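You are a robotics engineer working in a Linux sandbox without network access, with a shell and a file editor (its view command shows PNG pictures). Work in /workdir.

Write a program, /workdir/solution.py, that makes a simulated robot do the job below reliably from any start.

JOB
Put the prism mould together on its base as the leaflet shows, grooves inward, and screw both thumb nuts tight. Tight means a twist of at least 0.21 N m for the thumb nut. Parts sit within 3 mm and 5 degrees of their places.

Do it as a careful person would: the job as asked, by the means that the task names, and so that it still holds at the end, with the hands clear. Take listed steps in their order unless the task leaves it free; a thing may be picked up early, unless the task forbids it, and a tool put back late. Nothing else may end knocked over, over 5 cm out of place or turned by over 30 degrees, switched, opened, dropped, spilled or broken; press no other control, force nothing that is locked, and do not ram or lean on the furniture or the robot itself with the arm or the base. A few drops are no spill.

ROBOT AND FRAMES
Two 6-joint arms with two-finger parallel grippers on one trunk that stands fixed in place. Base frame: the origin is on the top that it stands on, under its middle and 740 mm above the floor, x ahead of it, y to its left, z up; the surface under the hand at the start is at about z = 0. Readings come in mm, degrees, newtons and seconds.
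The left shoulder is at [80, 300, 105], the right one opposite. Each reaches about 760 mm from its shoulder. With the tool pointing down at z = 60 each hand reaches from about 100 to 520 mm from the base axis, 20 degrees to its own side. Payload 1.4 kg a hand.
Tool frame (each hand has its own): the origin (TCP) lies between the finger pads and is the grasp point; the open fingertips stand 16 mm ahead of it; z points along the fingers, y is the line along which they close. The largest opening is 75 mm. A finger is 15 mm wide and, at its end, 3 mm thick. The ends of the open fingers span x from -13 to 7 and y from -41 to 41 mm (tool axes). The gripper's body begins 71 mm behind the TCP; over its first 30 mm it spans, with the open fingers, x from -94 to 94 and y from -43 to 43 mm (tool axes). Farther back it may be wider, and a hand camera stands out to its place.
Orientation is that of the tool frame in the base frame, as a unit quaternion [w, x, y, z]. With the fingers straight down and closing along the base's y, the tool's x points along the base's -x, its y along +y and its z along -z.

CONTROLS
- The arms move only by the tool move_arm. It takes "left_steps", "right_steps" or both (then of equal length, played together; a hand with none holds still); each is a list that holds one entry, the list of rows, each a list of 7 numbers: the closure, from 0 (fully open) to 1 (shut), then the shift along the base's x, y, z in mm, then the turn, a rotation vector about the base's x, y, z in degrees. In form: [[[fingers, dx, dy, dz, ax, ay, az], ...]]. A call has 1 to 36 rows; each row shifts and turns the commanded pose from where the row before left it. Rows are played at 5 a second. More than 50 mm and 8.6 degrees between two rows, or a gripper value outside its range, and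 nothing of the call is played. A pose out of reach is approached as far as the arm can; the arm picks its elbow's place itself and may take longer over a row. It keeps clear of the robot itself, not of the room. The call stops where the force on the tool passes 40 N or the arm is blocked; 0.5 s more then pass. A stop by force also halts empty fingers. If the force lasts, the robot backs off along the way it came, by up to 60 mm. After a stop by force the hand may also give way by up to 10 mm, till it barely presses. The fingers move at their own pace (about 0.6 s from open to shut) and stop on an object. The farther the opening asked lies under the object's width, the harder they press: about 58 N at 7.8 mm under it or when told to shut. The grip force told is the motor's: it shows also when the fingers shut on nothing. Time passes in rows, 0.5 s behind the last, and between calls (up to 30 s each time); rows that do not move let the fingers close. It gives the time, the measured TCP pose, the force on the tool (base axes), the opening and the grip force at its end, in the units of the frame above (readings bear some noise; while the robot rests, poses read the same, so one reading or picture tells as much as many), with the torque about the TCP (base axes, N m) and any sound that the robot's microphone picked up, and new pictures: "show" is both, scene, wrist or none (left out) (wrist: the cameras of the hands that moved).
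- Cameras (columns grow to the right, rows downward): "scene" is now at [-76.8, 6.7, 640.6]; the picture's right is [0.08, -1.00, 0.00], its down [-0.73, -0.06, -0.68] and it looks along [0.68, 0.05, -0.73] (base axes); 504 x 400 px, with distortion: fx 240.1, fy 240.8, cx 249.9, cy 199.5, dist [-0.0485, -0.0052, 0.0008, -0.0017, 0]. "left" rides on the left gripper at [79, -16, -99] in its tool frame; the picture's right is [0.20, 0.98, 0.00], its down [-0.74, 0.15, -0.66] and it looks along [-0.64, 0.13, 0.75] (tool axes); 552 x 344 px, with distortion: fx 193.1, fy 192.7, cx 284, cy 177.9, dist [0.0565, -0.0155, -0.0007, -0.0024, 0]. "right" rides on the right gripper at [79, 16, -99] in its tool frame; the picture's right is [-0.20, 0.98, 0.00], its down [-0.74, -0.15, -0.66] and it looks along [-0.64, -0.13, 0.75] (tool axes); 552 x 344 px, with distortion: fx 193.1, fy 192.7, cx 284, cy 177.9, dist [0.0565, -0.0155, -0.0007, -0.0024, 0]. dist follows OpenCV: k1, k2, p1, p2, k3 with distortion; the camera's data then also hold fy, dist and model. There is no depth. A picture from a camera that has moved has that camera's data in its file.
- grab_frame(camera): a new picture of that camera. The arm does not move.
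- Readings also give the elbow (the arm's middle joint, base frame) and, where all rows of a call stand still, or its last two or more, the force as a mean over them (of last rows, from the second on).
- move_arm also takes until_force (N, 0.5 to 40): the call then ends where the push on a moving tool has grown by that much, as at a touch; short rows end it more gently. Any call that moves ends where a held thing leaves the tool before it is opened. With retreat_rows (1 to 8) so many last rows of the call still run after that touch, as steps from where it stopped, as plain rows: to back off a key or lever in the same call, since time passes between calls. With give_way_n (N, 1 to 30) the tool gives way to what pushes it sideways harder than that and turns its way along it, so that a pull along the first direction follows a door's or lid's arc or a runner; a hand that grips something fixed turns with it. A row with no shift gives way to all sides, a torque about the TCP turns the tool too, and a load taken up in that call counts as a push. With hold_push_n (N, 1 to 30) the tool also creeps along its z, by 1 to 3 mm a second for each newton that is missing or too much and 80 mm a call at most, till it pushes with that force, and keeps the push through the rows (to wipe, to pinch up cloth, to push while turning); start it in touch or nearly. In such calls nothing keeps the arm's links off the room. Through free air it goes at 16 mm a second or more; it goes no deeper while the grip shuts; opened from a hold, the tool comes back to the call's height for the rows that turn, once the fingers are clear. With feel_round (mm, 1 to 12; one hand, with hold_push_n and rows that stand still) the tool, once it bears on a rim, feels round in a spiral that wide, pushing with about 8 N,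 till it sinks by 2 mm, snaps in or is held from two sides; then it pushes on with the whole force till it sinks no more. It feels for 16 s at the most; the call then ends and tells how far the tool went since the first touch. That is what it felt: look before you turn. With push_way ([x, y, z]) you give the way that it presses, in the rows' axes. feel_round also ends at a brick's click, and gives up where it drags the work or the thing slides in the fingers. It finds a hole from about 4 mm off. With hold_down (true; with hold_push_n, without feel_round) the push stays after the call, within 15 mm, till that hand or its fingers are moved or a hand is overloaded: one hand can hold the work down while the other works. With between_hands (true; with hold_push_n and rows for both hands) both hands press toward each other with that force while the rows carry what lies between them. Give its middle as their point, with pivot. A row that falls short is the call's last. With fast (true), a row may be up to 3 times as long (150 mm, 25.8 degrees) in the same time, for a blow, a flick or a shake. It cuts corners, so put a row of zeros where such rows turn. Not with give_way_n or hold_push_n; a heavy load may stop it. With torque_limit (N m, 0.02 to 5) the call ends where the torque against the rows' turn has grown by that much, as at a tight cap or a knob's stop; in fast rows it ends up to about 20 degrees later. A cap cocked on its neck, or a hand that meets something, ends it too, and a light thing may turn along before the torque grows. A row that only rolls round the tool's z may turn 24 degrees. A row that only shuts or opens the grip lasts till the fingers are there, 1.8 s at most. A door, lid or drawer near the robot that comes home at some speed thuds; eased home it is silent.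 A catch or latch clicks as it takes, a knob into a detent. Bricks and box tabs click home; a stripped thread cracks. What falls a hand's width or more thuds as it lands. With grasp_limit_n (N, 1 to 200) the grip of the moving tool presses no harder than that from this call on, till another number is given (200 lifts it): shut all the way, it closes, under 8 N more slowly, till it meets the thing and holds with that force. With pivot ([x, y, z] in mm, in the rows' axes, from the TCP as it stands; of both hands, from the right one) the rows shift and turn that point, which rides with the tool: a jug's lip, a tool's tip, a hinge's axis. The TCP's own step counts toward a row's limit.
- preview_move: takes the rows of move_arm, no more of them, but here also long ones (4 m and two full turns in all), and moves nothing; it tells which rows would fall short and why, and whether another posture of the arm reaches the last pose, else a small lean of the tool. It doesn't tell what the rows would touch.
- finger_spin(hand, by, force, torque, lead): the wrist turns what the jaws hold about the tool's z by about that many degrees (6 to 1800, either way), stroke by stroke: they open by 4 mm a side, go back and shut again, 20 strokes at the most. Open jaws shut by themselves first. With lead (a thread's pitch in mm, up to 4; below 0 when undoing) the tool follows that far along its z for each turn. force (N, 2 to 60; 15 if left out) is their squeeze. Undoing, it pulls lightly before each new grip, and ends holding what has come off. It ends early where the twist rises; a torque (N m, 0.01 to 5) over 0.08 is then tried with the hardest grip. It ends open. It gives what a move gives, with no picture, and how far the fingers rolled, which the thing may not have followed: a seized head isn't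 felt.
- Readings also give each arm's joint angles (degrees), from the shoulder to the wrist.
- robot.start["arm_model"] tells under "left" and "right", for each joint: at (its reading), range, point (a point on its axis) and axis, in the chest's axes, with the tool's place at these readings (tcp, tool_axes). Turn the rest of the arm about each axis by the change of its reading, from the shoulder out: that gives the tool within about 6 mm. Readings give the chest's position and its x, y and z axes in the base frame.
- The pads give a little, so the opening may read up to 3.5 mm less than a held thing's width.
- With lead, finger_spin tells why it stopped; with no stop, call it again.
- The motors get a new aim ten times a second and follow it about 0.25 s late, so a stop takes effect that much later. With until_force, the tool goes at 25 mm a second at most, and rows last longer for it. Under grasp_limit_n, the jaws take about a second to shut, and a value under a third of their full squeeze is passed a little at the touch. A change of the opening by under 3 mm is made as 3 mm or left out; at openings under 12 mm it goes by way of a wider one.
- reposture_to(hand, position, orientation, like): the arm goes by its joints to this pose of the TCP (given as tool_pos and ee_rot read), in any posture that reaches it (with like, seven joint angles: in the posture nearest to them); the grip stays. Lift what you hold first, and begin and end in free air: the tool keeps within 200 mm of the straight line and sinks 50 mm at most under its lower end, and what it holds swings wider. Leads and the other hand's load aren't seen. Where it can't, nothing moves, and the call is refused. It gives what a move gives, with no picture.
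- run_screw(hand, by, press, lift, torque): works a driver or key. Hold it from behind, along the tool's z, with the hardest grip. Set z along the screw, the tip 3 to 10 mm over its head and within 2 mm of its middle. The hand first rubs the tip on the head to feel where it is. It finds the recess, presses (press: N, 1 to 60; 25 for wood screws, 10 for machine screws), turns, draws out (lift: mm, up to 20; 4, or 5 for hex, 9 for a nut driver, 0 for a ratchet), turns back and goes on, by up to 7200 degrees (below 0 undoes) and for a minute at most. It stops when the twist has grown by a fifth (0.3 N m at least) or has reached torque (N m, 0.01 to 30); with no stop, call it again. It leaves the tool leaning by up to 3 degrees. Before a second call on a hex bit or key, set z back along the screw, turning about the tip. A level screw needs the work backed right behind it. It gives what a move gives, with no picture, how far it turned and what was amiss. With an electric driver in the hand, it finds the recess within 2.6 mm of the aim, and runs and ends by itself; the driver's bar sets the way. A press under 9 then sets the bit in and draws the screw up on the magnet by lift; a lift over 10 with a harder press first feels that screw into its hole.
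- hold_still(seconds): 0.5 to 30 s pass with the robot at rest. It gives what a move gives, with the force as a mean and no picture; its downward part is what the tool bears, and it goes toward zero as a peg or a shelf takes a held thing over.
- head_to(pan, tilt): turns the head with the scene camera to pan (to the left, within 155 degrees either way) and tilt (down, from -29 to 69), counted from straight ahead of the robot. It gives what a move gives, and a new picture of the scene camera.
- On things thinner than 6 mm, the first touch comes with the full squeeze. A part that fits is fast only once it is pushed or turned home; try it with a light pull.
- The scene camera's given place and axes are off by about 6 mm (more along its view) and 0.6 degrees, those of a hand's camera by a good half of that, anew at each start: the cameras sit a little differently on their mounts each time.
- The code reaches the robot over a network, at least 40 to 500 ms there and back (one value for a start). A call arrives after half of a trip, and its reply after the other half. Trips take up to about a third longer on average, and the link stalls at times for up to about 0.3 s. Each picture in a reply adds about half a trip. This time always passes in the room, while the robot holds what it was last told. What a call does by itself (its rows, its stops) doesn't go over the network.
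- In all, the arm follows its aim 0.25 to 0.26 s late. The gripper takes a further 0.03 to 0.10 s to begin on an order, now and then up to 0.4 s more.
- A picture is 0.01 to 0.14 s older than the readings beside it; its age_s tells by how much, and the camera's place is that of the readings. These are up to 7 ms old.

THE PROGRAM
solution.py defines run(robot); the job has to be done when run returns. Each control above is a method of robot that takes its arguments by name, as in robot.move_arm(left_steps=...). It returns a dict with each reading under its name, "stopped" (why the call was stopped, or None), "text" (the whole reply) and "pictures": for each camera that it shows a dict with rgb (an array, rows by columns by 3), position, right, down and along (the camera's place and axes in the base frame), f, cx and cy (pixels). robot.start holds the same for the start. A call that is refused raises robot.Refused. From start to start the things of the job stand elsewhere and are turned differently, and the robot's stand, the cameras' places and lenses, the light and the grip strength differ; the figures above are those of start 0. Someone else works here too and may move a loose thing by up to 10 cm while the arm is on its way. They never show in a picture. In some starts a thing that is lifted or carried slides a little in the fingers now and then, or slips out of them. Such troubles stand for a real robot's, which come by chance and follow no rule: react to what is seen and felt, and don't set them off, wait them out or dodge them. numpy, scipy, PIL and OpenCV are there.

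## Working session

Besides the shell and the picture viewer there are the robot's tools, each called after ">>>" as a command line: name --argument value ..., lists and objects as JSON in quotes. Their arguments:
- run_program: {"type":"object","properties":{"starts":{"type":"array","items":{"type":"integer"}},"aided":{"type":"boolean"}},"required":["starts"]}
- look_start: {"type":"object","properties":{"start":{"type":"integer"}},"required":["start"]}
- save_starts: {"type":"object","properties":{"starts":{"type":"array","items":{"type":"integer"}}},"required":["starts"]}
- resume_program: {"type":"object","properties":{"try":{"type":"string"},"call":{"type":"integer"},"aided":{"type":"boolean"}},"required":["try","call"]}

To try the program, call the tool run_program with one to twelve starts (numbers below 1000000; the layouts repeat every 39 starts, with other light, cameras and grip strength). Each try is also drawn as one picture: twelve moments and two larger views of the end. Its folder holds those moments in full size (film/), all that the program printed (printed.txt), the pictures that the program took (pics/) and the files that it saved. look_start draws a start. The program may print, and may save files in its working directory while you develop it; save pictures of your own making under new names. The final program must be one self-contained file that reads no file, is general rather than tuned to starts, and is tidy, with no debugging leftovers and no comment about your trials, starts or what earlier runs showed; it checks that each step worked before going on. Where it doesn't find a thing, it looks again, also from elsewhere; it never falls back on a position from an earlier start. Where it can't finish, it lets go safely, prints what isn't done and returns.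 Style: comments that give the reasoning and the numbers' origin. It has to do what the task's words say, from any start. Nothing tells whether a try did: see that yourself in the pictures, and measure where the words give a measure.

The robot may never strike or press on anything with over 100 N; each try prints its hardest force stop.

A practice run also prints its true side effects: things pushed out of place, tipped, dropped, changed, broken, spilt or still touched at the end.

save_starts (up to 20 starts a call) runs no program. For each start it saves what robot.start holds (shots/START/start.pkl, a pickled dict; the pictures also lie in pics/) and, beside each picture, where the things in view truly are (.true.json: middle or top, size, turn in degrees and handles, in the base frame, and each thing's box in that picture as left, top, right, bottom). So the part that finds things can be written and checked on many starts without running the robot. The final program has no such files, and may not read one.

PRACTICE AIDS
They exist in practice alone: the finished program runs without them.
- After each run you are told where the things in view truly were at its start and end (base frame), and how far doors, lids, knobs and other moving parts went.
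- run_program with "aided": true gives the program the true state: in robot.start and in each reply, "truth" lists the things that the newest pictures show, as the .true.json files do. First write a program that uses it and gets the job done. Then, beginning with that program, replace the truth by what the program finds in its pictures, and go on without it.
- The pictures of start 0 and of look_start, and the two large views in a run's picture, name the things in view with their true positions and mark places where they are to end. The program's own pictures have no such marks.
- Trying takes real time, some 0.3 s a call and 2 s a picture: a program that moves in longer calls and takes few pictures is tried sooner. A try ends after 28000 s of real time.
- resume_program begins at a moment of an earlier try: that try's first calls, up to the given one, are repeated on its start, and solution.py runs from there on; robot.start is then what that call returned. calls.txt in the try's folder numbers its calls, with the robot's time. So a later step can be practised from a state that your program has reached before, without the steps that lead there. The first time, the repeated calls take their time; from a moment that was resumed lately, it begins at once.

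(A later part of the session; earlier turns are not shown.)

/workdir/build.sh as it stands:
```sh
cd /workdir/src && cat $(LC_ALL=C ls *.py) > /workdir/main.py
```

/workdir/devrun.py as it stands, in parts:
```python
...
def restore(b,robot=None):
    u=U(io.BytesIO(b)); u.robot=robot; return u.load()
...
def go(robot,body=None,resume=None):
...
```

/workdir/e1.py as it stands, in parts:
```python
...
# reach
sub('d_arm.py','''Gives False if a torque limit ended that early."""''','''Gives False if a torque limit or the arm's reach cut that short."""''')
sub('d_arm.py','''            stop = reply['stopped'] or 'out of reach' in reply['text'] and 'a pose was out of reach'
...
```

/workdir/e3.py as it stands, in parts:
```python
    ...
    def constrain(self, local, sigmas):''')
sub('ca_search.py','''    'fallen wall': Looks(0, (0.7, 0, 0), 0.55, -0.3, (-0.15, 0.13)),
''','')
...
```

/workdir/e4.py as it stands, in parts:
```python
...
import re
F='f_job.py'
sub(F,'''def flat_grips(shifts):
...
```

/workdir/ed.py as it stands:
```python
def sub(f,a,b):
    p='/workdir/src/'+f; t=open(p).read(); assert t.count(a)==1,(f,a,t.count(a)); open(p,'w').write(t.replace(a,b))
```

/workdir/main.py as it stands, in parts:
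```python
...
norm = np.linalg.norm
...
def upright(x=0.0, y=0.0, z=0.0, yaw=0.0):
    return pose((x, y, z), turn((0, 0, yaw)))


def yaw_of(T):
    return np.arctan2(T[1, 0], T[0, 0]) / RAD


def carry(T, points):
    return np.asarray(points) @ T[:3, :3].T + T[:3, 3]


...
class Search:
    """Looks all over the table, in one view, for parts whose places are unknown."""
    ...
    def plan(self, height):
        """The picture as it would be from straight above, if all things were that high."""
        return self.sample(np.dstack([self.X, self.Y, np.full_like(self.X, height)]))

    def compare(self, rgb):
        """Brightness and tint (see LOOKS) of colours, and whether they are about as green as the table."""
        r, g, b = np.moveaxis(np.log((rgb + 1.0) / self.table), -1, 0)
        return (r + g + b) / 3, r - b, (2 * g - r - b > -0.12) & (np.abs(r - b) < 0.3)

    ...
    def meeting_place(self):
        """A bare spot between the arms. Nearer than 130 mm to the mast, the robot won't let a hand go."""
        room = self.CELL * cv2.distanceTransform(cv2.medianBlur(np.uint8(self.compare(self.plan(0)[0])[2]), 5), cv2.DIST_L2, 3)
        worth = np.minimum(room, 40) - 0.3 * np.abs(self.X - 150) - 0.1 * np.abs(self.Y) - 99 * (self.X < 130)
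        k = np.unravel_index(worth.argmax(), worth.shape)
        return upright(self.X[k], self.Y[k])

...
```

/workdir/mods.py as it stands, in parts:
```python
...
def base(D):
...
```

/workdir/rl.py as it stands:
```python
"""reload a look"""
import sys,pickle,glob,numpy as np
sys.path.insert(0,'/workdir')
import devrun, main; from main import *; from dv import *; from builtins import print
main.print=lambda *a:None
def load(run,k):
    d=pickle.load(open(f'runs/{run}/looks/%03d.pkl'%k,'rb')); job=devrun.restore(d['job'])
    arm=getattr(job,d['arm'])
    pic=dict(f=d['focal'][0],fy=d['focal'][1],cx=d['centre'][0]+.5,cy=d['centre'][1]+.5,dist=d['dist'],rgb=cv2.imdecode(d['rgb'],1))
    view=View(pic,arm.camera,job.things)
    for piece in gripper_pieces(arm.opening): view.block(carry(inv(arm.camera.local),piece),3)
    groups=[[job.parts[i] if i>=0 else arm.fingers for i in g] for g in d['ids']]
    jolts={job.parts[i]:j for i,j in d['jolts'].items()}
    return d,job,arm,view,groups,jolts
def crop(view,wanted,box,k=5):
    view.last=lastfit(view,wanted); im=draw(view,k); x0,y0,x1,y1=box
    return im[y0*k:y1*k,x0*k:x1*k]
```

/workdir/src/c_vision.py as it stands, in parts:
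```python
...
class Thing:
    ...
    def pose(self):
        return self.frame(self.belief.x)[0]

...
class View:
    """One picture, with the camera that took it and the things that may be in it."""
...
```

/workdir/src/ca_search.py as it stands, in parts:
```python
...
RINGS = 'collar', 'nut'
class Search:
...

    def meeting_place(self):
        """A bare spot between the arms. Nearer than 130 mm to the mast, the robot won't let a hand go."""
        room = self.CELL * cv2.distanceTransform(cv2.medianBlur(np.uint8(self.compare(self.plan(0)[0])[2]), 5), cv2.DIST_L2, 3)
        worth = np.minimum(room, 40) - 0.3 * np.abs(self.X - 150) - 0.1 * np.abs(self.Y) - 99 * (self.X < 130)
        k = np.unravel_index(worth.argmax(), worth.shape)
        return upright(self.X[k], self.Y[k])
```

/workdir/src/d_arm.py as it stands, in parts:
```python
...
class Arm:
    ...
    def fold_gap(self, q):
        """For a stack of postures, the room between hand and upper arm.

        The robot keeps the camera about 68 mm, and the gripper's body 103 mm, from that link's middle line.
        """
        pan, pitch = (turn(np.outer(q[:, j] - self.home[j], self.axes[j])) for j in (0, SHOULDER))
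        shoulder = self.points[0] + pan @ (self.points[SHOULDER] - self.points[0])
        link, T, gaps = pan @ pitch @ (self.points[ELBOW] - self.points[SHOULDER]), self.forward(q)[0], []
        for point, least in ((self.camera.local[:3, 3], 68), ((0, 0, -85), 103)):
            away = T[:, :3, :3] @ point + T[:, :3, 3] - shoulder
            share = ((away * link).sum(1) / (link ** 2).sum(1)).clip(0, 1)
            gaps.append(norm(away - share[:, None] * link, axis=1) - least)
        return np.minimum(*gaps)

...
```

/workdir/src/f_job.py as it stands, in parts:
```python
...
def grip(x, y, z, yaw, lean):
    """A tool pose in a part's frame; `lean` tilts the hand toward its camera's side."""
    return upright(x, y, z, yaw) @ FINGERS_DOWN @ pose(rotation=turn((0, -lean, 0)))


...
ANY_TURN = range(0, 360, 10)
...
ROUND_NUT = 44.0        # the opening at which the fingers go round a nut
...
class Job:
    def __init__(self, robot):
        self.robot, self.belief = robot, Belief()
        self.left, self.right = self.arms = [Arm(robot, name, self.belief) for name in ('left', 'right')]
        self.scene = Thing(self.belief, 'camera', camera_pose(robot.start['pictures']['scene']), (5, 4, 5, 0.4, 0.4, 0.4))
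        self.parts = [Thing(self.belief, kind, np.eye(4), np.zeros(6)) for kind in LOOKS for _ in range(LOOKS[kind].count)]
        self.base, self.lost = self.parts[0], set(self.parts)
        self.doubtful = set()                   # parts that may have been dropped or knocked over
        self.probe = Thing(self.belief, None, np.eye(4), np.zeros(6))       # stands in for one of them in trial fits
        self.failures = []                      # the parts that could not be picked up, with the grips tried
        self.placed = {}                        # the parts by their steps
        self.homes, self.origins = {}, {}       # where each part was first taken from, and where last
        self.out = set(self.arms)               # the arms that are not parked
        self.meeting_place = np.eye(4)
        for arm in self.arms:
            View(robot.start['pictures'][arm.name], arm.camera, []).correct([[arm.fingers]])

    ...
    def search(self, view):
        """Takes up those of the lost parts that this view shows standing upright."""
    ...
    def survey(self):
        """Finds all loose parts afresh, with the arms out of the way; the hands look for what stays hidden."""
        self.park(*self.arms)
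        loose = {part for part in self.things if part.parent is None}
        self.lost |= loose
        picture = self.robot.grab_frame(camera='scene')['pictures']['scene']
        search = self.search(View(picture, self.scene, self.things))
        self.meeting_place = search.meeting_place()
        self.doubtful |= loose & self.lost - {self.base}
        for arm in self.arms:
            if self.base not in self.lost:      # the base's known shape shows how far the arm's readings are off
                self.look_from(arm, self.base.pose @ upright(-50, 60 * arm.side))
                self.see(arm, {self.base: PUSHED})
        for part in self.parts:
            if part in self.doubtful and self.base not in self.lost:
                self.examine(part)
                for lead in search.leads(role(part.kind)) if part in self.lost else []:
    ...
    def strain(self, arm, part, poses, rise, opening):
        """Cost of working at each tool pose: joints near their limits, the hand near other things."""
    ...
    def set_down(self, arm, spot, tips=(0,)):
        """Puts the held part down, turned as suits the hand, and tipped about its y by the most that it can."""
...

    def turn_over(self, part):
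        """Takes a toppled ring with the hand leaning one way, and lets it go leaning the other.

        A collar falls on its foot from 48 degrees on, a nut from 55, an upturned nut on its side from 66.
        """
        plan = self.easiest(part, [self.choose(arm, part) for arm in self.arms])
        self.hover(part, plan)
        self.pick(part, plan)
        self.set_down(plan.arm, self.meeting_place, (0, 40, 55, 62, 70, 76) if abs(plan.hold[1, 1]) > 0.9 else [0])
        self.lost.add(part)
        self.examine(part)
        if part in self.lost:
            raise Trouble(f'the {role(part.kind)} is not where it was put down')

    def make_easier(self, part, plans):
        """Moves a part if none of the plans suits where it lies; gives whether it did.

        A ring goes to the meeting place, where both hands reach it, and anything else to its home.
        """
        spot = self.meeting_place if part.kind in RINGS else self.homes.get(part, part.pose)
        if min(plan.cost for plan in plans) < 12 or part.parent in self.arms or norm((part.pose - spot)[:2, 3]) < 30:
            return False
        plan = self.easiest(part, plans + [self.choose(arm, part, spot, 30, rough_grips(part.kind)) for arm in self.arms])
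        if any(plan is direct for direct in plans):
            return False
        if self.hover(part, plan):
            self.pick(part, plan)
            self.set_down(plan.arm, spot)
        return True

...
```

```bash
cd /workdir; sed -n 544,625p runs/031_start65/dev.txt | grep -v "^found \(base\|coll\)" | cut -c1-170; grep -n "STUD\|BASE_SIZE\|THREAD" src/b_shapes.py | head -20
```

```text
Trouble: the hand does not get round the nut
found nut [134.85   4.09   3.97] -0.6 tilt [0. 0.]
    [147 c590 t1368 l] [ 0.2  0.2 -0.4  0.2 -0.2  0. ] | b253:0.85 p65:0.79 p71:0.74 w17:0.86 w39:0.56 w106:0.70 w137:0.83 h663:0.88 c44:0.81 c22:0.87 n62:0.87 F103:0.85
    [148 c593 t1382 r] [ 0.8 -0.  -0.2 -0.1 -0.1 -0.2] | b263:0.88 p87:0.73 p83:0.82 w36:0.59 w105:0.64 w134:0.71 h636:0.89 c15:0.85 c59:0.89 n14:0.85 n61:0.78 F102:0.85
    [149 c596 t1397 l] [-0.9 -0.3 -1.1  0.1 -0.  -0.3] | b120:0.59 p39:0.36 w29:0.79 w64:0.70 w64:0.50 w101:0.80 h561:0.83 n45:0.36 F103:0.87
hunt nut 12.8 nut
found nut [135.4   -0.36   2.33] 0.4 tilt [-0.68  0.05]
STEP ('nut', 1)
choose left nut 0 18.47016457498084 0.4185948732972821
choose right nut 0 24.26875754369786 1093.0394701031655
choose left nut 1 17.90594766277033 0.020389283865037803
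choose right nut 2 16.40717191273236 0.05683251118671372
    [150 c600 t1418 r] [ 0.7 -0.2 -0.4  0.1 -0.1  0.2] | b172:0.81 p50:0.63 w47:0.77 h126:0.84 c21:0.85 n54:0.88 F102:0.87
    [151 c602 t1422 r] [ 0.6  0.1 -0.1 -0.2 -0.1  0.1] | b162:0.80 p22:0.63 w43:0.78 h17:0.78 c22:0.88 n50:0.81
    [152 c604 t1425 r] [ 0.6  1.4  0.2  0.2 -0.1 -0.1] | b162:0.79 p26:0.58 w24:0.61 h17:0.74 c22:0.87 n51:0.82
  grasp miss [  1.97   0.99 -13.63   0.77   1.72  -0.38]
Trouble: the hand does not get round the nut
found nut [135.13   4.01   3.97] -0.5 tilt [-0. -0.]
    [153 c613 t1448 l] [ 0.2  0.2 -0.4  0.1 -0.2  0. ] | b258:0.86 p63:0.77 p71:0.78 w17:0.86 w40:0.58 w105:0.67 w136:0.83 h662:0.88 c42:0.81 c20:0.86 n61:0.88 F103:0.85
    [154 c616 t1462 r] [ 0.1 -0.3 -0.2 -0.2 -0.1 -0.1] | b211:0.87 p90:0.72 p87:0.81 w10:0.83 w42:0.59 w113:0.71 w142:0.73 h687:0.88 c19:0.74 c62:0.88 n19:0.87 n62:0.77 F
    [155 c619 t1477 l] [-0.6  0.5 -1.3  0.7 -0.1  0. ] | b120:0.61 p38:0.33 w30:0.72 w66:0.67 w86:0.52 w100:0.82 h571:0.80 n46:0.77 F103:0.88
hunt nut 14.4 None
STEP ('nut', 1)
choose left nut 0 23.566981201164364 0.3980357800489452
choose right nut 0 16.674671558113168 1093.040329280464
choose left nut 1 10.368194296386694 0.023268935661436972
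choose right nut 0 16.674671558113168 0.6455855940066892
    [156 c622 t1491 l] [-0.5  0.7 -2.9  0.4  0.3 -0.2] | p26:0.39 w52:0.71 h187:0.60 F103:0.87
Trouble: the nut is not where it was expected
found nut [135.13   4.01   3.97] -0.6 tilt [0. 0.]
    [157 c628 t1509 l] [ 0.1  0.1 -0.1  0.1 -0.2  0. ] | b261:0.86 p61:0.79 p67:0.79 w17:0.86 w38:0.53 w105:0.69 w132:0.85 h642:0.89 c43:0.83 c19:0.83 n58:0.89 F103:0.83
    [158 c631 t1523 r] [ 0.9 -0.1 -0.4 -0.2 -0.2 -0.3] | b247:0.88 p90:0.73 p85:0.81 w38:0.61 w109:0.63 w138:0.73 h661:0.88 c18:0.84 c60:0.88 n16:0.87 n63:0.79 F102:0.84
    [159 c634 t1538 l] [-0.4 -0.3 -0.9  0.1  0.  -0.3] | b119:0.61 p38:0.49 w24:0.86 w62:0.74 w66:0.53 w103:0.79 h562:0.85 n44:0.33 F103:0.85
hunt nut 12.7 nut
found nut [135.34  -0.11   1.96] -0.1 tilt [-0.52 -0.23]
STEP ('nut', 1)
choose left nut 0 17.188002338048793 0.38855706821884933
choose right nut 0 21.960218380672003 1093.0405563782815
choose left nut 3 17.135370506822785 0.5067482287819679
choose right nut 0 21.960218380672003 0.2698405581754784
    [160 c637 t1550 l] [ 0.6  1.6 -2.7  0.8 -0.3  0.4] | b180:0.82 p63:0.75 w25:0.87 w64:0.55 w79:0.87 h271:0.88 c56:0.78 n60:0.89 n54:0.82 F103:0.82
    [161 c639 t1554 l] [ 1.   0.6  0.2  0.1 -0.2  0.2] | b175:0.86 p58:0.75 w25:0.86 w64:0.57 w79:0.85 h269:0.87 c55:0.81 n59:0.88 n55:0.84
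    [162 c641 t1558 l] [ 0.9 -0.2  0.  -0.1 -0.1  0.1] | b171:0.86 p55:0.71 w24:0.88 w64:0.61 w79:0.85 h271:0.86 c55:0.81 n60:0.88 n55:0.81
  grasp miss [  0.24   0.78 -40.35   1.53   2.66   1.45]
Trouble: the hand does not get round the nut
found nut [135.09   3.98   3.97] -0.6 tilt [0. 0.]
    [163 c651 t1582 l] [ 0.2  0.1  0.1  0.  -0.2  0. ] | b224:0.85 p67:0.78 p74:0.77 w17:0.85 w39:0.56 w110:0.70 w143:0.82 h681:0.88 c43:0.82 c17:0.86 n63:0.87 F103:0.84
    [164 c654 t1596 r] [ 0.7  0.2 -0.2 -0.1 -0.1 -0.2] | b248:0.87 p89:0.74 p84:0.81 w40:0.64 w107:0.63 w137:0.73 h653:0.88 c17:0.78 c59:0.88 n16:0.90 n64:0.80 F102:0.83
    [165 c657 t1611 l] [-0.6  0.5 -1.2  0.6 -0.1  0.1] | b121:0.63 p39:0.34 w24:0.77 w62:0.71 w66:0.52 w105:0.81 h553:0.80 n46:0.80 F103:0.88
hunt nut 16.2 None
STEP ('nut', 1)
choose left nut 0 23.585388832998323 0.3802535587502362
choose right nut 0 16.560043346565667 1093.040962805551
choose left nut 1 11.726258091965079 0.0247622121953131
choose right nut 0 16.56004334656567 0.4036482458627222
      jolt nut [ 0.8  -1.66 -0.17 -0.   -0.   -0.31] 19.7 31.1
    [166 c662 t1634 r] [-0.4 -1.3 -0.6 -0.7  0.1  0. ] | b139:0.82 p61:0.73 p115:0.84 w78:0.56 w75:0.84 w36:0.90 h387:0.88 c45:0.90 n55:0.87 F102:0.87
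    [167 c664 t1638 r] [-0.1  0.2 -0.7 -0.   0.1  0.1] | b132:0.79 p75:0.80 p110:0.82 w18:0.53 w70:0.83 w51:0.87 h356:0.85 c43:0.88 n57:0.86
    [168 c666 t1640 r] [ 0.3 -0.2 -0.2 -0.   0.  -0.1] | b113:0.71 p68:0.75 p107:0.78 w59:0.81 w50:0.87 h314:0.82 c23:0.84 n60:0.81
  grasp miss [ 0.6  -2.71 -4.79 -0.61 -0.17 -0.11]
  closed 25.0 51.4
      jolt nut [-6.38 -0.01  1.45 -0.13 -0.11 -0.04] -2.7 18.2
    [169 c673 t1652 r] [-0.2  0.2 -0.2  0.1  0.   0. ] | b169:0.81 p87:0.76 p119:0.80 w16:0.35 w69:0.82 w50:0.88 h354:0.84 c37:0.90 N38:0.80
  held [-1.42  0.06  5.88 -0.28  0.74 -0.04] [-0.3, -2.1, -1.8]
  set down [0. 0. 0.]
    [170 c675 t1658 r] [ 0.  0. -0. -0. -0. -0.] | N39:0.86
  down [1.48 1.48] [ 1.14 -0.98  1.48 -0.72 -0.41 -0.32] [0.1, 2.6, 6.7]
choose left nut 0 0.025204349510910815 0.4857355997096169
choose right nut 0 1.2272638620169996 1093.0407904666265
    [171 c683 t1680 l] [ 0.1  1.3 -1.4  0.5  0.1  0. ] | n55:0.84 F103:0.88
      jolt nut [-2.01  0.18  0.   -0.   -0.   -0.74] 28.2 33.3
    [172 c685 t1683 l] [ 0.   0.  -0.9  0.2  0.   0. ] | n62:0.86
    [173 c687 t1686 l] [ 0.1  0.3 -0.6  0.2  0.   0. ] | n67:0.83
  grasp miss [ 0.14 -0.45  1.82 -0.02 -1.13 -0.05]
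  closed 25.2 52.2
    [174 c694 t1698 l] [-0.   0.1 -0.5  0.1  0.   0. ] | N38:0.82
  held [-1.27  0.22 -1.21  0.14 -0.44  0.  ] [0.3, 0.5, -1.4]
    [175 c696 t1704 l] [ 0.2 -0.2  1.2 -0.4 -0.3  0.2] | b155:0.82 p87:0.75 p105:0.72 w11:0.84 w78:0.85 w98:0.87 w83:0.82 h688:0.87 c40:0.77 c47:0.90 n56:0.89 N38:0.76
6:BASE_SIZE = 107.5, 135.0        # half its length and width
10:STUD_Y, STUD_TOP = 118.0, 102.0
15:THREAD, PITCH = 8.0, 1.25       # a nut slides down the stud's plain tip and has this far left to be screwed
96:        s.cylinder(v * STUD_Y, 12, 74, 4.0)
97:        s.cylinder(v * STUD_Y, 84, 100.5, 3.85)
98:        s.circle(v * STUD_Y, 102.4, 3.0, ANY, sides=8)
99:        s.solid((-2.8, 2.8), (v * STUD_Y - 2.8, v * STUD_Y + 2.8), (BASE_TOP, STUD_TOP))
164:        s.circle(v * STUD_Y, EAR_HEIGHT, 4.65, BLUER, hole=True, sides=10)
165:        s.circle(v * STUD_Y, EAR_HEIGHT, 14, BLUER, skip=range(7, 11) if v > 0 else range(1, 5))
```

View /workdir/runs/031_start65/looks/146.jpg

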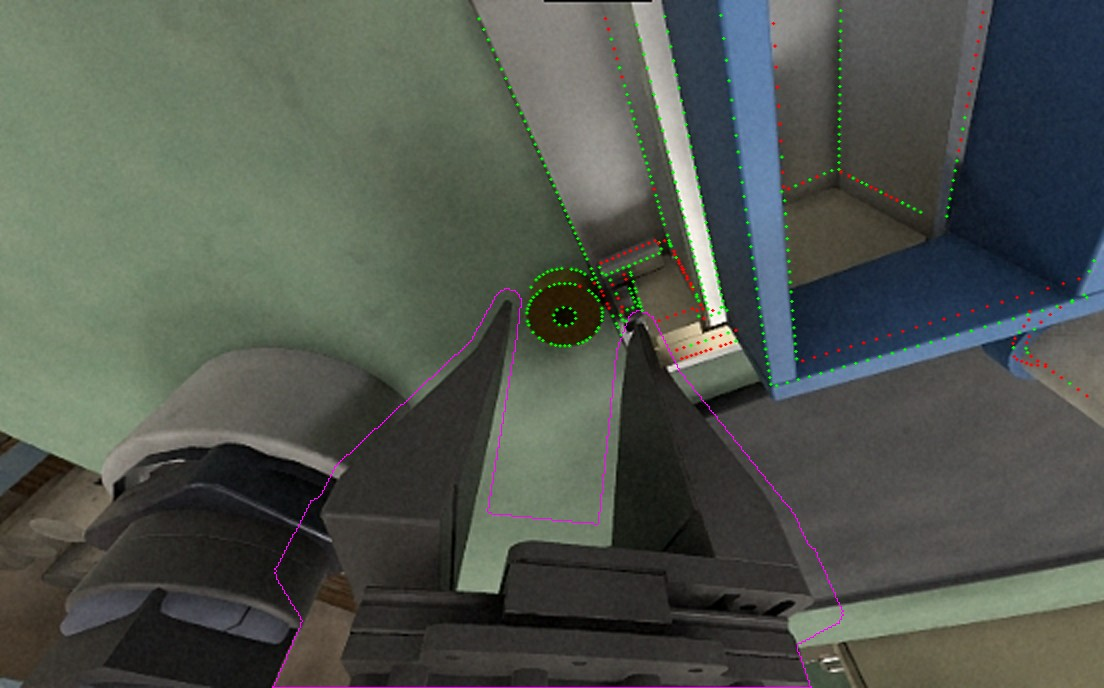

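```bash
cd /workdir; cat > t56.py <<'E'
from rl import *
import re
for f in sorted(glob.glob('runs/0[23][0-9]_start*/looks/step_8.pkl')):
    try: job=devrun.restore(pickle.load(open(f,'rb'))['job'])
    except Exception as e: continue
    m=job.meeting_place[:2,3]; l=carry(inv(job.base.pose),[*m,0])
    gap=norm(np.maximum(np.abs(l[:2])-BASE_SIZE,0))
    t=open(f.split('looks')[0]+'dev.txt').read()
    c=re.findall(r'down .*\nchoose left (?:nut|collar) \d+ ([\d.]+)',t)
    print(f[5:16],job.base.pose[:2,3].round(),round(yaw_of(job.base.pose)),m,round(gap),[round(float(a),1) for a in c])
E
python t56.py; ls runs/031_start65/pics | head -5
```

```text
020_start39 [335.  42.] -1 [150.   0.] 76 [0.0, 0.0]
020_start40 [324.  86.] -3 [150.   0.] 63 [0.0]
020_start41 [306.  90.] 1 [150.   0.] 50 [0.0]
020_start42 [280.  85.] -2 [132.   0.] 37 [0.0]
020_start43 [322.  46.] -3 [150.   0.] 62 [0.0, 0.0]
020_start44 [314.  51.] -2 [150.   0.] 54 [0.0, 0.0]
020_start45 [312.  40.] 2 [150.   0.] 56 [0.0, 0.0]
020_start46 [285.  85.] 0 [140.   0.] 38 [0.0]
024_start49 [279.  85.] -7 [130. -62.] 37 [0.0]
024_start51 [285.  81.] 1 [142.   0.] 36 [0.0]
024_start52 [323.  45.] 2 [150.   0.] 67 [0.0, 0.0]
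024_start53 [321.  70.] -3 [150.   0.] 59 [0.0, 0.0]
024_start54 [352.  86.] 5 [150.   0.] 101 [0.0, 0.0, 0.0]
024_start55 [314.  43.] -6 [150.   0.] 51 [0.0, 0.0]
024_start56 [311.  76.] 0 [150.   0.] 54 [0.0]
024_start57 [362.  39.] -4 [150.   0.] 102 [0.0]
027_start33 [344.  48.] 5 [150.   0.] 90 [0.0]
027_start34 [328.  48.] 1 [150.   0.] 71 []
027_start36 [349.  40.] -3 [150.   0.] 89 []
028_start34 [329.  47.] 1 [150.   0.] 72 []
028_start36 [350.  41.] -3 [150.   0.] 90 []
028_start58 [331.  47.] -1 [150.   0.] 73 [0.0]
028_start59 [364.  44.] -3 [150.   0.] 103 [0.0, 0.0]
028_start60 [348.  47.] 3 [150.   0.] 92 [0.0, 0.0]
028_start61 [268.  89.] -7 [132. -66.] 36 [0.0, 0.0]
028_start62 [343.  50.] 0 [150.   0.] 85 [0.0, 0.0]
028_start63 [283.  79.] 4 [144.   0.] 36 [0.0]
031_start64 [286.  75.] 2 [142.   0.] 39 [0.0, 0.1]
031_start65 [267.  77.] -5 [130.   0.] 22 [8.2, 22.1, 0.0]
031_start66 [343.  32.] -4 [150.   0.] 84 [0.0, 0.0]
031_start67 [327.  27.] -4 [150.   0.] 67 [0.0, 0.0]
031_start68 [334.  55.] -3 [150.   0.] 73 [0.0, 0.0]
031_start69 [283.  91.] -8 [136. -58.] 38 [0.0, 0.0]
031_start70 [324.  55.] -3 [150.   0.] 63 [0.0, 0.0]
031_start71 [314.  46.] 6 [150.   0.] 60 [0.0, 0.0]
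031_start72 [342.  50.] 5 [150.   0.] 89 [0.0, 0.0]
031_start73 [328.  49.] 1 [150.   0.] 71 [0.0, 0.0]
031_start74 [298.  51.] -1 [150.   0.] 40 [0.1, 0.2]
031_start97 [326.  47.] 0 [150.   0.] 68 [0.0, 0.0]
000_left.json
000_left.png
000_right.json
000_right.png
000_scene.json
```

```bash
cd /workdir; cat > t57.py <<'E'
from rl import *
import json
ims=[]
for run in ('031_start65','028_start61','031_start64'):
    job=devrun.restore(pickle.load(open(f'runs/{run}/looks/step_0.pkl','rb'))['job'])
    fs=sorted(glob.glob(f'runs/{run}/pics/*_scene.png')); f=fs[1]; j=json.load(open(fs[0][:-4]+'.json'))
    st=pickle.load(open('shots/0/start.pkl','rb'))['pictures']['scene']
    if run=='031_start65': print(j, fs)
    pic=dict(f=j.get('f',j.get('fx')),fy=j['fy'],cx=j['cx'],cy=j['cy'],dist=j['dist'],rgb=cv2.imread(f)[...,::-1].copy())
    s=Search(View(pic,job.scene,[])); rgb=s.plan(0)[0]; g=np.uint8(s.compare(rgb)[2]); m=s.meeting_place()[:2,3]; print(m)
    im=np.hstack([rgb[130:430,:130],np.dstack([cv2.medianBlur(g,5)[130:430,:130]*255]*3)]); ims.append(im)
cv2.imwrite('v/mp.png',cv2.resize(np.hstack(ims)[::-1,:,::-1],None,fx=1.7,fy=1.7))
E
python t57.py
```

```text
{'position': [-88.5, 10.3, 626.2], 'right': [0.1422, -0.9898, 0.0], 'down': [-0.8374, -0.1203, -0.5331], 'along': [0.5277, 0.0758, -0.846], 'f': 285.3, 'cx': 249.9, 'cy': 199.5, 'fy': 286.1, 'dist': [-0.0485, -0.0052, 0.0008, -0.0017, 0], 'model': 'radial', 'age_s': 0.044} ['runs/031_start65/pics/000_scene.png', 'runs/031_start65/pics/006_scene.png', 'runs/031_start65/pics/254_scene.png', 'runs/031_start65/pics/279_scene.png', 'runs/031_start65/pics/386_scene.png', 'runs/031_start65/pics/647_scene.png', 'runs/031_start65/pics/671_scene.png', 'runs/031_start65/pics/686_scene.png', 'runs/031_start65/pics/709_scene.png']
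[130. -66.]
[134. -70.]
[144.   0.]
```

View /workdir/v/mp.png

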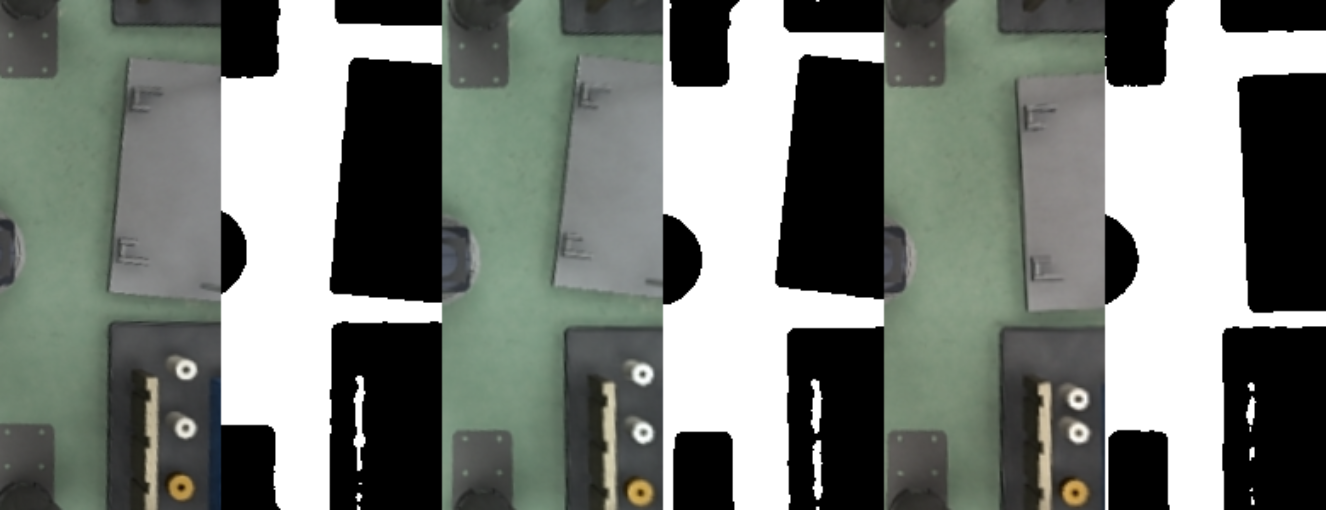

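```bash
cd /workdir; for d in runs/031_start* runs/028_start[56]* runs/024_start*; do echo -n "${d:5} "; awk '/^STEP/{h=($0~/hopper/)} h&&/ down /{printf "%s %s | ",$2,$3} h&&/entered/{printf "E "} END{print ""}' $d/dev.txt | cut -c1-200; done; awk '/^STEP/{h=($0~/hopper/)} h' runs/031_start72/dev.txt | grep -v "inch\|truth" | cut -c1-150 | tail -22;  awk '/^STEP/{h=($0~/hopper/)} h' runs/031_start65/dev.txt | grep "choose\|align\|touch\|entered\|down\|placed\|held" | cut -c1-150
```

```text
031_start64 E [0.76 2.83] | [-0.44 2.02] | [-0.72 2.68] | 
031_start65 E [25.45 32.03] | [24.18 31.14] | [24.6 30.44] | [23.97 31.69] | the hopper | down [-0. | [-2.59 1.39] | E [4.27 5.51] | [-1.15 2.63] | [-1.53 2.67] | 
031_start66 E [-0.07 0.21] | 
031_start67 E [4.99 8.38] | [2.02 5.99] | [-2.58 3.93] | 
031_start68 E [0.1 2.39] | [-0.56 1.85] | 
031_start69 E [-0.31 0.9 | 
031_start70 E [4.6 5.44] | [-0.88 3.01] | [-0.91 2.87] | 
031_start71 E [0.6 0.37] | 
031_start72 E [32.55 24.59] | [32.59 23.71] | [31.92 23.48] | [ 0.64 | 
031_start73 E [0.09 2.66] | [-0.1 2.19] | 
031_start74 E [1.49 0.24] | 
031_start97 E [0.31 1.18] | 
028_start58 E [30.98 26.09] | [-0.13 0.24] | 
028_start59 E [3.29 5.57] | [-0.79 1.5 | 
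028_start60 E [-0.12 0.93] | 
028_start61 E [0.45 2.97] | [-0.79 2.04] | [-1.2 2.52] | 
028_start62 E [0.09 0.84] | 
028_start63 E [0.36 2.92] | [-0.85 1.99] | 
024_start48 
024_start49 E [0.3 0.92] | 
024_start50 
024_start51 E [25.2 31.87] | [24.34 32.18] | [23.33 33.02] | the hopper | [-0.65 -0.6 | E [1.41 4.46] | [-0.44 3.56] | [-1.32 2.45] | 
024_start52 E [25.8 31.65] | [-2.43 4.7 | [-2.09 3.75] | 
024_start53 E [0.31 0.09] | 
024_start54 E [3.55 6.64] | [-2.11 2.91] | [-2.09 3.12] | 
024_start55 E [0.73 3.39] | [0.67 3.06] | 
024_start56 E [ 8.47 | [0.9 7.81] | [-1.99 4.88] | 
024_start57 E E [24.59 32.22] | [23.32 33.25] | [22.92 33.82] | the hopper | [ 0.06 | E [17.21 9.75] | [9.36 2.43] | [8.46 0.18] | 
  closed 4.8 59.5
    [63 c266 t677 r] [-0.   0.1  0.1  0.  -0.  -0. ] | H524:0.86 c16:0.82
  held [-0.21  0.06  1.35 -0.02  0.25 -0.04] [1.6, -0.6, -4.3]
    [64 c268 t685 r] [-0.4 -0.3 -1.  -0.3  0.3  0.1] | b66:0.72 p103:0.65 w84:0.82 w78:0.78 w40:0.69 w15:0.72 H526:0.84
    [65 c270 t690 r] [-0.1  0.4 -0.2  0.1 -0.1  0.1] | b81:0.72 p107:0.70 p50:0.79 w113:0.79 w87:0.79 w66:0.80 w33:0.71 H526:0.84
  align [-0.56 -0.67  3.22 -0.35  0.53 -0.01] short [ 0.18 -0.57  0.08 -0.26  0.22  0.08]
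  touch [ 0.03  0.3  -2.8  -0.88  1.01  0.05]
    [66 c276 t703 r] [ 0.3  0.2 -0.1  0.1 -0.1  0. ] | b57:0.72 p107:0.67 p88:0.75 w112:0.77 w65:0.78 w84:0.80 w71:0.86 H525:0.84
  entered [-16.14 -14.73] [-0.16 -0.84 36.57 -0.39  0.52 -0.02] [5.3, 4.2, -1.9]
  down [32.55 24.59] [-1.03 -0.34 28.57  2.1  -1.73 -0.21] [1.3, 1.6, 7.8]
      jolt hopper [ 0.55  0.02  0.03 -0.11  1.71 -0.04] -25.1 276.1
    [67 c279 t712 r] [-0.  -0.4 -0.4 -0.1  0.1  0. ] | b55:0.75 p112:0.66 p81:0.79 w110:0.67 w92:0.75 w83:0.76 w71:0.80 H519:0.83
  down [32.59 23.71] [-1.94  0.64 28.15  2.29 -1.32  0.06] [2.8, 2.2, 8.0]
      jolt hopper [ 0.66 -0.01  0.04 -0.02  2.07  0.02] -49.2 265.8
    [68 c282 t720 r] [ 0.1  0.3 -0.5  0.1  0.   0. ] | b53:0.64 p108:0.63 p77:0.77 w109:0.71 w90:0.70 w74:0.73 w62:0.51 H510:0.82
  down [31.92 23.48] [-1.77  1.18 27.7   2.16 -1.09  0.04] [1.1, 1.9, 6.8]
      jolt hopper [ 0.64 -0.   -0.03  0.    1.97 -0.  ] -51.5 262.1
    [69 c285 t728 r] [ 0.  -0.2  0.2  0.  -0.  -0.1] | b48:0.64 p110:0.66 p72:0.74 w105:0.64 w88:0.72 w68:0.70 w33:0.71 H508:0.82
  down [ 0.64 -0.32] [-1.07  0.64  0.16  0.21  0.25  0.22] [2.6, 3.5, -1.5]
    [70 c290 t739 r] [-0.3 -0.7  0.2 -0.3  0.1 -0.1] | p66:0.47 p66:0.67 w39:0.65 w60:0.86 w79:0.78 w38:0.63 h548:0.85
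  placed [-0.04  0.19 -0.01  0.04 -0.11  0.12] 0.8471303116474244
CALL 290 t 739.1 step 7
choose left hopper 6 0.24656026026330694 2.2324434600686347
choose right hopper 21 0.7878343292063036 1.962075776563147
  held [ 0.97 -0.04  0.12 -0.24  0.79 -0.34] [-1.1, 1.4, -4.4]
  align [ 3.54  2.02  5.47  0.02 -0.92 -0.24] short [-0.18 -0.33  0.05  0.75 -0.87 -0.01]
  align [-0.73  0.21  3.88  0.85 -0.51  0.04] short [-0.02 -0.14 -0.    0.03 -0.06  0.01]
  touch [-0.17  0.49  0.21  0.39 -0.53  0.05]
  touch [-0.27  0.32 -7.05 -0.45  0.06 -0.02]
  entered [-14.3 -14. ] [ 0.51  1.   37.85  0.09  0.14  0.  ] [1.6, 4.1, -3.2]
  down [25.45 32.03] [-1.3   0.99 28.74  1.43 -1.99  0.34] [-1.9, -3.2, 14.0]
  down [24.18 31.14] [-1.85  0.17 27.66  1.61 -0.99  0.18] [-3.9, -2.6, 14.9]
  down [24.6  30.44] [-1.14 -0.18 27.52  1.37 -0.59 -0.  ] [-2.6, -4.0, 14.6]
  down [23.97 31.69] [-1.61  0.61 27.83  1.79 -0.97  0.07] [-2.8, -4.8, 15.0]
Trouble: the hopper does not go down to its seat
  set down [-0. -0. -0.]
  down [-2.59  1.39] [-1.09  3.75 -0.6   0.97  0.35 -0.07] [-0.2, -1.6, 4.3]
choose left hopper 5 0.2582427442142277 2.4555478106633997
choose right hopper 21 0.7740996288625067 1.9617067481193236
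  held [ 0.5  -0.02  0.38 -0.15  0.19 -0.22] [0.4, -0.3, -5.1]
  align [ 4.95  3.28  8.    0.55 -0.81 -0.5 ] short [ 0.15 -0.29  0.52  0.78 -0.45 -0.14]
  align [-0.02  0.56  3.56  0.39  0.2   0.09] short [-0.04 -0.19  0.01  0.03 -0.1   0.01]
  touch [-0.19  0.17  2.09  0.32  0.21  0.06]
  touch [-1.38  0.88 -5.61 -0.59  0.68  0.15]
  entered [-13.96 -14.2 ] [ 1.12  0.03 37.92 -0.06 -0.    0.12] [1.3, 3.1, -4.1]
  down [4.27 5.51] [-1.45  0.37  4.89  0.26 -0.49 -0.19] [0.6, 0.4, 2.2]
  down [-1.15  2.63] [-1.38  1.29  0.74  0.93  0.09 -0.12] [-0.3, -0.2, 7.3]
  down [-1.53  2.67] [-1.    0.7   0.57  1.02  0.01 -0.13] [-0.5, 0.4, 9.1]
  placed [ 0.33  0.66  0.    0.13  0.02 -0.12] 0.8745863113025416
```

```bash
cd /workdir; sed -n 26,95p runs/031_start68/dev.txt | grep -v inch | cut -c1-140; sed -n 28,75p runs/031_start72/dev.txt | grep -v "inch\|^found [wnch]" | cut -c1-140
```

```text
  closed 11.7 54.3
    [5 c21 t56 l] [ 0.  -0.2 -0.4 -0.1  0.  -0.1] | P94:0.83 w217:0.69 w196:0.72 w173:0.76
  held [-0.46  0.02  0.6   0.09  0.03 -0.01] [0.2, 0.1, -6.4]
      jolt plate [-3.21 -0.02  4.23 -0.24 -6.07 -0.12] 8.0 39.8
    [6 c23 t65 l] [ 1.2  1.  -0.4  0.1 -0.3 -0. ] | b250:0.86 P73:0.86
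    [7 c25 t68 l] [-0.2 -0.4 -0.   0.   0.  -0.1] | b226:0.85 P72:0.82
  align [-2.59  2.59 11.88 -0.15 -1.32  0.03] short [ 0.37  0.99 -0.51 -0.68  0.17  0.23]
    [8 c33 t81 l] [-0.5 -0.3  0.1  0.   0.1 -0.1] | b229:0.86 P71:0.81
  align [ 2.16 -0.26  6.01 -0.16 -1.49 -0.14] short [ 0.16  0.01  0.01 -0.01  0.1   0.18]
  touch [-0.99 -0.19 -1.39  0.45  0.   -0.09]
    [9 c38 t90 l] [ 0.6  0.  -0.3 -0.1 -0.2  0. ] | b231:0.85 P71:0.79
  entered [-1.95 -1.91] [-1.74  0.06  8.07 -0.44  0.04 -0.08] [2.2, -1.0, 5.1]
    [10 c40 t93 l] [ 0.3  0.3 -0.2  0.1 -0.   0. ] | b231:0.87 P70:0.81
  entered [-1.15 -2.76] [-1.36  0.1   8.04 -0.49 -0.46 -0.11] [5.3, -1.0, 7.3]
    [11 c43 t97 l] [-0.4 -0.2  0.2 -0.   0.1 -0. ] | b222:0.87 P69:0.82
  align [-0.21  0.72  9.3   0.07 -0.49  0.19] short [ 0.11  0.28 -0.05  0.22 -0.1  -0.09]
    [12 c48 t106 l] [-0.4 -0.3  0.2  0.1  0.1  0. ] | b231:0.87 P70:0.81
  align [ 1.36 -0.57  6.79 -0.25 -1.03  0.  ] short [ 0.05 -0.02  0.   -0.03  0.02  0.04]
  touch [-0.44  0.46  0.3   0.28  0.12 -0.04]
  touch [-0.76  0.64 -0.14  0.36  0.28 -0.04]
  touch [-1.31  0.72 -0.65  0.46  0.79  0.05]
    [13 c53 t114 l] [ 0.5 -0.1 -0.3 -0.  -0.2  0. ] | b230:0.87 P69:0.82
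  entered [-0.95 -1.1 ] [-3.82  0.52  8.98 -0.63 -0.01  0.15] [7.1, -1.7, 0.9]
    [14 c56 t118 l] [-0.2 -0.2  0.  -0.   0.1  0. ] | b221:0.87 P69:0.81
  align [-0.85  1.06  8.56  0.05 -0.02  0.19] short [ 0.23  0.17 -0.07  0.11  0.11  0.05]
    [15 c62 t128 l] [0.  0.3 0.3 0.  0.  0. ] | b231:0.87 P69:0.82
  align [ 1.22 -0.43  5.6  -0.26 -0.57  0.12] short [ 0.   -0.02  0.02 -0.01  0.03 -0.14]
  touch [-0.04  0.63  0.79  0.17  0.5   0.2 ]
  touch [-0.8   0.66 -0.2   0.32  1.2   0.27]
  touch [-1.12  0.58  0.11  0.52  1.81  0.24]
    [16 c67 t137 l] [ 0.2 -0.1 -0.3 -0.  -0.1 -0. ] | b229:0.87 P67:0.81
  entered [-1.66  0.12] [-5.66  0.69  9.23 -0.04  0.54 -0.01] [6.7, -1.2, 1.8]
    [17 c70 t140 l] [ 0.1 -0.2 -0.2  0.  -0.   0. ] | b222:0.85 P68:0.81
  align [-0.08  0.69  8.23  0.11 -0.1  -0.15] short [ 0.   -0.1   0.22  0.08 -0.12  0.17]
    [18 c78 t155 l] [-0.3 -0.1  0.2 -0.   0.  -0.1] | b227:0.87 P68:0.82
  align [ 0.8  -0.47  5.5  -0.12 -0.07 -0.06] short [-0.07 -0.    0.   -0.11 -0.22 -0.2 ]
  touch [0.61 0.39 0.33 0.18 0.83 0.14]
  touch [-0.24  0.1  -0.15  0.38  1.47  0.15]
  touch [-0.85 -0.24 -0.14  0.59  2.01  0.09]
    [19 c86 t168 l] [ 0.2  0.1  0.   0.  -0.1  0. ] | b227:0.86 P66:0.79
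  entered [-2.25  0.45] [-4.99  0.25  9.1  -0.16  0.82  0.12] [6.9, -1.5, 1.5]
Trouble: the plate does not go in
  held [-0.22  0.02 -0.01 -0.13  0.09 -0.1 ] [1.2, 0.3, -7.8]
    [6 c25 t77 l] [ 1.   1.4  0.1  0.1 -0.2 -0.1] | b259:0.84 P98:0.86
    [7 c27 t82 l] [ 0.3  0.3  0.  -0.  -0.   0.1] | b233:0.83 P99:0.83
  align [2.72 2.34 2.01 0.12 0.59 0.47] short [ 0.53 -1.19  0.38  0.2   0.1   0.22]
    [8 c38 t105 l] [ 0.2  0.2  0.3 -0.  -0.1  0.1] | b236:0.81 P99:0.82
  align [ 0.59 -1.17  4.13 -0.55 -0.48  0.07] short [ 0.   -0.03  0.05 -0.08  0.32 -0.03]
  touch [ 0.65 -0.45  2.69 -0.41 -0.27  0.18]
  touch [-0.64  0.01 -1.9   0.04  0.5   0.07]
    [9 c43 t115 l] [ 0.1  0.3 -0.3  0.   0.1 -0. ] | b237:0.80 P98:0.83
  entered [-9.89 -9.74] [-0.25  0.14  0.19 -0.08  0.04  0.01] [1.2, -0.8, -0.7]
  down [-0.04 -0.18] [ 0.1   0.25 -0.11 -0.09 -0.05  0.06] [4.1, -1.8, 0.8]
      jolt plate [-2.87 -0.75  4.79  0.22  1.62  0.45] 53.2 59.7
    [10 c48 t124 l] [-0.1 -0.   0.2 -0.   0.  -0. ] | b244:0.80 p120:0.81
  placed [-2.91 -0.73  4.49  0.23  1.3   0.41] 0.8102488277796619
Trouble: the plate does not sit in its place
found base [339.64  50.34  -0.  ] 5.1 tilt [-0.  0.]
      face 38.2 43.3
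found plate [ 238.7  -280.98    4.02] -90.2 tilt [-0. -0.]
    [11 c53 t140 l] [-0.3 -0.1 -0.5  0.1  0.1 -0.1] | b433:0.84 p193:0.78 F102:0.84
    [12 c56 t153 r] [ 0.8 -0.2 -0.4 -0.1 -0.1 -0. ] | b408:0.80 p253:0.81 F103:0.87
    [13 c59 t165 l] [-0.1 -0.3  0.1  0.1  0.1  0.1] | b360:0.83 p195:0.81 F102:0.87
hunt plate 73.7 None
STEP ('plate', 1)
   truth [('base', 338.0, 49.0, 0.0, 5.0), ('plate', 329.0, 135.0, 10.0, -175.0)]
CALL 60 t 167.0 step 1
STEP ('plate', -1)
choose left plate 14 1094.6183121129845 4.096075872001729
choose right plate 12 0.6624311440879957 0.33096527416122534
```

```bash
cd /workdir; python - <<'E'
from ed import sub
sub('d_arm.py','body 103 mm','body 110 mm')
sub('d_arm.py','((0, 0, -85), 103)','((0, 0, -85), 110)')
sub('ca_search.py','''    def meeting_place(self):
        """A bare spot between the arms. Nearer than 130 mm to the mast, the robot won't let a hand go."""
        room = self.CELL * cv2.distanceTransform(cv2.medianBlur(np.uint8(self.compare(self.plan(0)[0])[2]), 5), cv2.DIST_L2, 3)
        worth = np.minimum(room, 40) - 0.3 * np.abs(self.X - 150) - 0.1 * np.abs(self.Y) - 99 * (self.X < 130)
        k = np.unravel_index(worth.argmax(), worth.shape)
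        return upright(self.X[k], self.Y[k])
''','''    def bare_spots(self):
        """Yields a row of spots between the arms, each with the bare room round it, up to 40 mm.

        Nearer than 130 mm to the mast, the robot won't let a hand go.
        """
        room = self.CELL * cv2.distanceTransform(cv2.medianBlur(np.uint8(self.compare(self.plan(0)[0])[2]), 5), cv2.DIST_L2, 3)
        room = np.minimum(room, 40)
        for y in range(-100, 101, 20):
            worth = room - 0.3 * np.abs(self.X - 150) - 99 * (self.X < 130) - 99 * (self.Y != y)
            k = np.unravel_index(worth.argmax(), worth.shape)
            yield upright(self.X[k], y), room[k]
''')
sub('f_job.py','''        self.meeting_place = np.eye(4)
''','''        self.bare_spots = []
''')
sub('f_job.py','''        self.meeting_place = search.meeting_place()
''','''        self.bare_spots = list(search.bare_spots())
''')
sub('f_job.py','''    def turn_over(self, part):''','''    def meeting_place(self, ring):
        """The bare spot at which both hands get round a ring most easily, also if it lands a little aside."""
        def cost(spot, room):
            poses = [spot @ grip(0, 0, 19, yaw, 0) for yaw in ANY_TURN]
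            return sum(self.strain(arm, ring, poses, 55, ROUND_NUT + 16).min() for arm in self.arms) - room / 4 + abs(spot[1, 3]) / 50

        print('  spots', [(*spot[:2, 3].tolist(), round(float(room)), round(float(cost(spot, room)), 1)) for spot, room in self.bare_spots])
        return min(self.bare_spots, key=lambda bare: cost(*bare))[0]

    def turn_over(self, part):''')
sub('f_job.py','''self.set_down(plan.arm, self.meeting_place, (0''','''self.set_down(plan.arm, self.meeting_place(part), (0''')
sub('f_job.py','''        spot = self.meeting_place if part.kind in RINGS else self.homes.get(part, part.pose)
        if min(plan.cost for plan in plans) < 12 or part.parent in self.arms or norm((part.pose - spot)[:2, 3]) < 30:
            return False
''','''        if min(plan.cost for plan in plans) < 12 or part.parent in self.arms:
            return False
        spot = self.meeting_place(part) if part.kind in RINGS else self.homes.get(part, part.pose)
        if norm((part.pose - spot)[:2, 3]) < 30:
            return False
''')
E
sh build.sh; cat > t58.py <<'E'
from rl import *
import json,time,sys
for run in ('031_start65','028_start61','031_start64','031_start69','024_start49','031_start74','031_start66','028_start63'):
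    job0=devrun.restore(pickle.load(open(f'runs/{run}/looks/step_1.pkl','rb'))['job'])
    job=devrun.restore(pickle.load(open(f'runs/{run}/looks/step_11.pkl','rb'))['job'])
    fs=sorted(glob.glob(f'runs/{run}/pics/*_scene.png')); f=fs[1]; j=json.load(open(fs[0][:-4]+'.json'))
    pic=dict(f=j.get('f',j.get('fx')),fy=j['fy'],cx=j['cx'],cy=j['cy'],dist=j['dist'],rgb=cv2.imread(f)[...,::-1].copy())
    s=Search(View(pic,job0.scene,[])); job.bare_spots=list(s.bare_spots())
    nut=[p for p in job.parts if p.kind=='nut' and p not in job.placed.values()][0]
    main.print=print; t=time.time(); m=job.meeting_place(nut); print(run,m[:2,3],time.time()-t)
E
python t58.py
```

```text
Traceback (most recent call last):
  File "/workdir/t58.py", line 10, in <module>
    main.print=print; t=time.time(); m=job.meeting_place(nut); print(run,m[:2,3],time.time()-t)
                                       ~~~~~~~~~~~~~~~~~^^^^^
TypeError: 'numpy.ndarray' object is not callable
```

```bash
cd /workdir; sed -i 's/m=job.meeting_place(nut)/del job.meeting_place; m=job.meeting_place(nut)/' t58.py; python t58.py
```

```text
  spots [(130.0, -100.0, 21, -3.2), (130.0, -80.0, 26, -4.8), (130.0, -60.0, 26, 10.5), (130.0, -40.0, 19, 11.3), (130.0, -20.0, 21, 41.3), (130.0, 0.0, 23, 41.3), (130.0, 20.0, 25, 41.6), (130.0, 40.0, 27, 20.9), (130.0, 60.0, 29, -2.6), (130.0, 80.0, 30, -1.8), (130.0, 100.0, 31, -4.2)]
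031_start65 [130. -80.] 1.362334966659546
  spots [(130.0, -100.0, 32, -5.6), (130.0, -80.0, 37, -7.5), (130.0, -60.0, 35, -7.1), (130.0, -40.0, 23, 10.4), (130.0, -20.0, 19, 15.7), (130.0, 0.0, 21, 35.3), (130.0, 20.0, 25, 50.8), (130.0, 40.0, 26, 34.7), (130.0, 60.0, 29, 22.0), (130.0, 80.0, 31, -1.7), (130.0, 100.0, 32, -4.6)]
028_start61 [130. -80.] 1.3008997440338135
  spots [(130.0, -100.0, 25, -4.1), (130.0, -80.0, 30, -5.8), (130.0, -60.0, 40, -8.8), (144.0, -40.0, 40, -7.1), (142.0, -20.0, 40, -8.1), (142.0, 0.0, 40, -7.9), (140.0, 20.0, 40, -8.3), (140.0, 40.0, 40, -7.5), (140.0, 60.0, 40, -6.6), (138.0, 80.0, 40, -7.1), (138.0, 100.0, 40, -6.8)]
031_start64 [130. -60.] 1.3020825386047363
  spots [(130.0, -100.0, 32, -5.9), (130.0, -80.0, 38, -7.8), (136.0, -60.0, 40, -8.7), (130.0, -40.0, 35, -3.1), (130.0, -20.0, 29, 9.8), (130.0, 0.0, 31, 13.3), (130.0, 20.0, 34, 15.1), (130.0, 40.0, 36, -2.0), (130.0, 60.0, 38, -6.6), (132.0, 80.0, 40, -7.2), (136.0, 100.0, 40, -7.0)]
031_start69 [136. -60.] 1.2463922500610352
  spots [(130.0, -100.0, 29, -5.1), (130.0, -80.0, 33, -6.6), (130.0, -60.0, 38, -8.2), (130.0, -40.0, 30, 5.3), (130.0, -20.0, 27, 14.4), (130.0, 0.0, 30, 23.2), (130.0, 20.0, 32, 16.7), (130.0, 40.0, 34, 8.0), (130.0, 60.0, 36, -5.0), (130.0, 80.0, 39, -6.1), (132.0, 100.0, 40, -7.0)]
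024_start49 [130. -60.] 1.2666587829589844
  spots [(150.0, -100.0, 40, -7.5), (150.0, -80.0, 40, -7.4), (150.0, -60.0, 40, -7.6), (150.0, -40.0, 40, -7.7), (150.0, -20.0, 40, -8.3), (150.0, 0.0, 40, -8.6), (150.0, 20.0, 40, -8.5), (150.0, 40.0, 40, -8.6), (150.0, 60.0, 40, -8.5), (150.0, 80.0, 40, -8.0), (150.0, 100.0, 40, -7.4)]
031_start74 [150.   0.] 1.3410556316375732
  spots [(150.0, -100.0, 40, -7.9), (150.0, -80.0, 40, -8.3), (150.0, -60.0, 40, -8.8), (150.0, -40.0, 40, -9.2), (150.0, -20.0, 40, -9.6), (150.0, 0.0, 40, -10.0), (150.0, 20.0, 40, -9.6), (150.0, 40.0, 40, -9.1), (150.0, 60.0, 40, -8.7), (150.0, 80.0, 40, -8.3), (150.0, 100.0, 40, -7.9)]
031_start66 [150.   0.] 1.065840721130371
  spots [(130.0, -100.0, 38, -7.5), (134.0, -80.0, 40, -8.3), (144.0, -60.0, 40, -8.1), (144.0, -40.0, 40, -7.4), (142.0, -20.0, 40, -8.3), (142.0, 0.0, 40, -7.8), (140.0, 20.0, 40, -8.2), (140.0, 40.0, 40, -7.0), (138.0, 60.0, 40, -7.0), (136.0, 80.0, 40, -7.3), (136.0, 100.0, 40, -6.9)]
028_start63 [134. -80.] 1.2956280708312988
```

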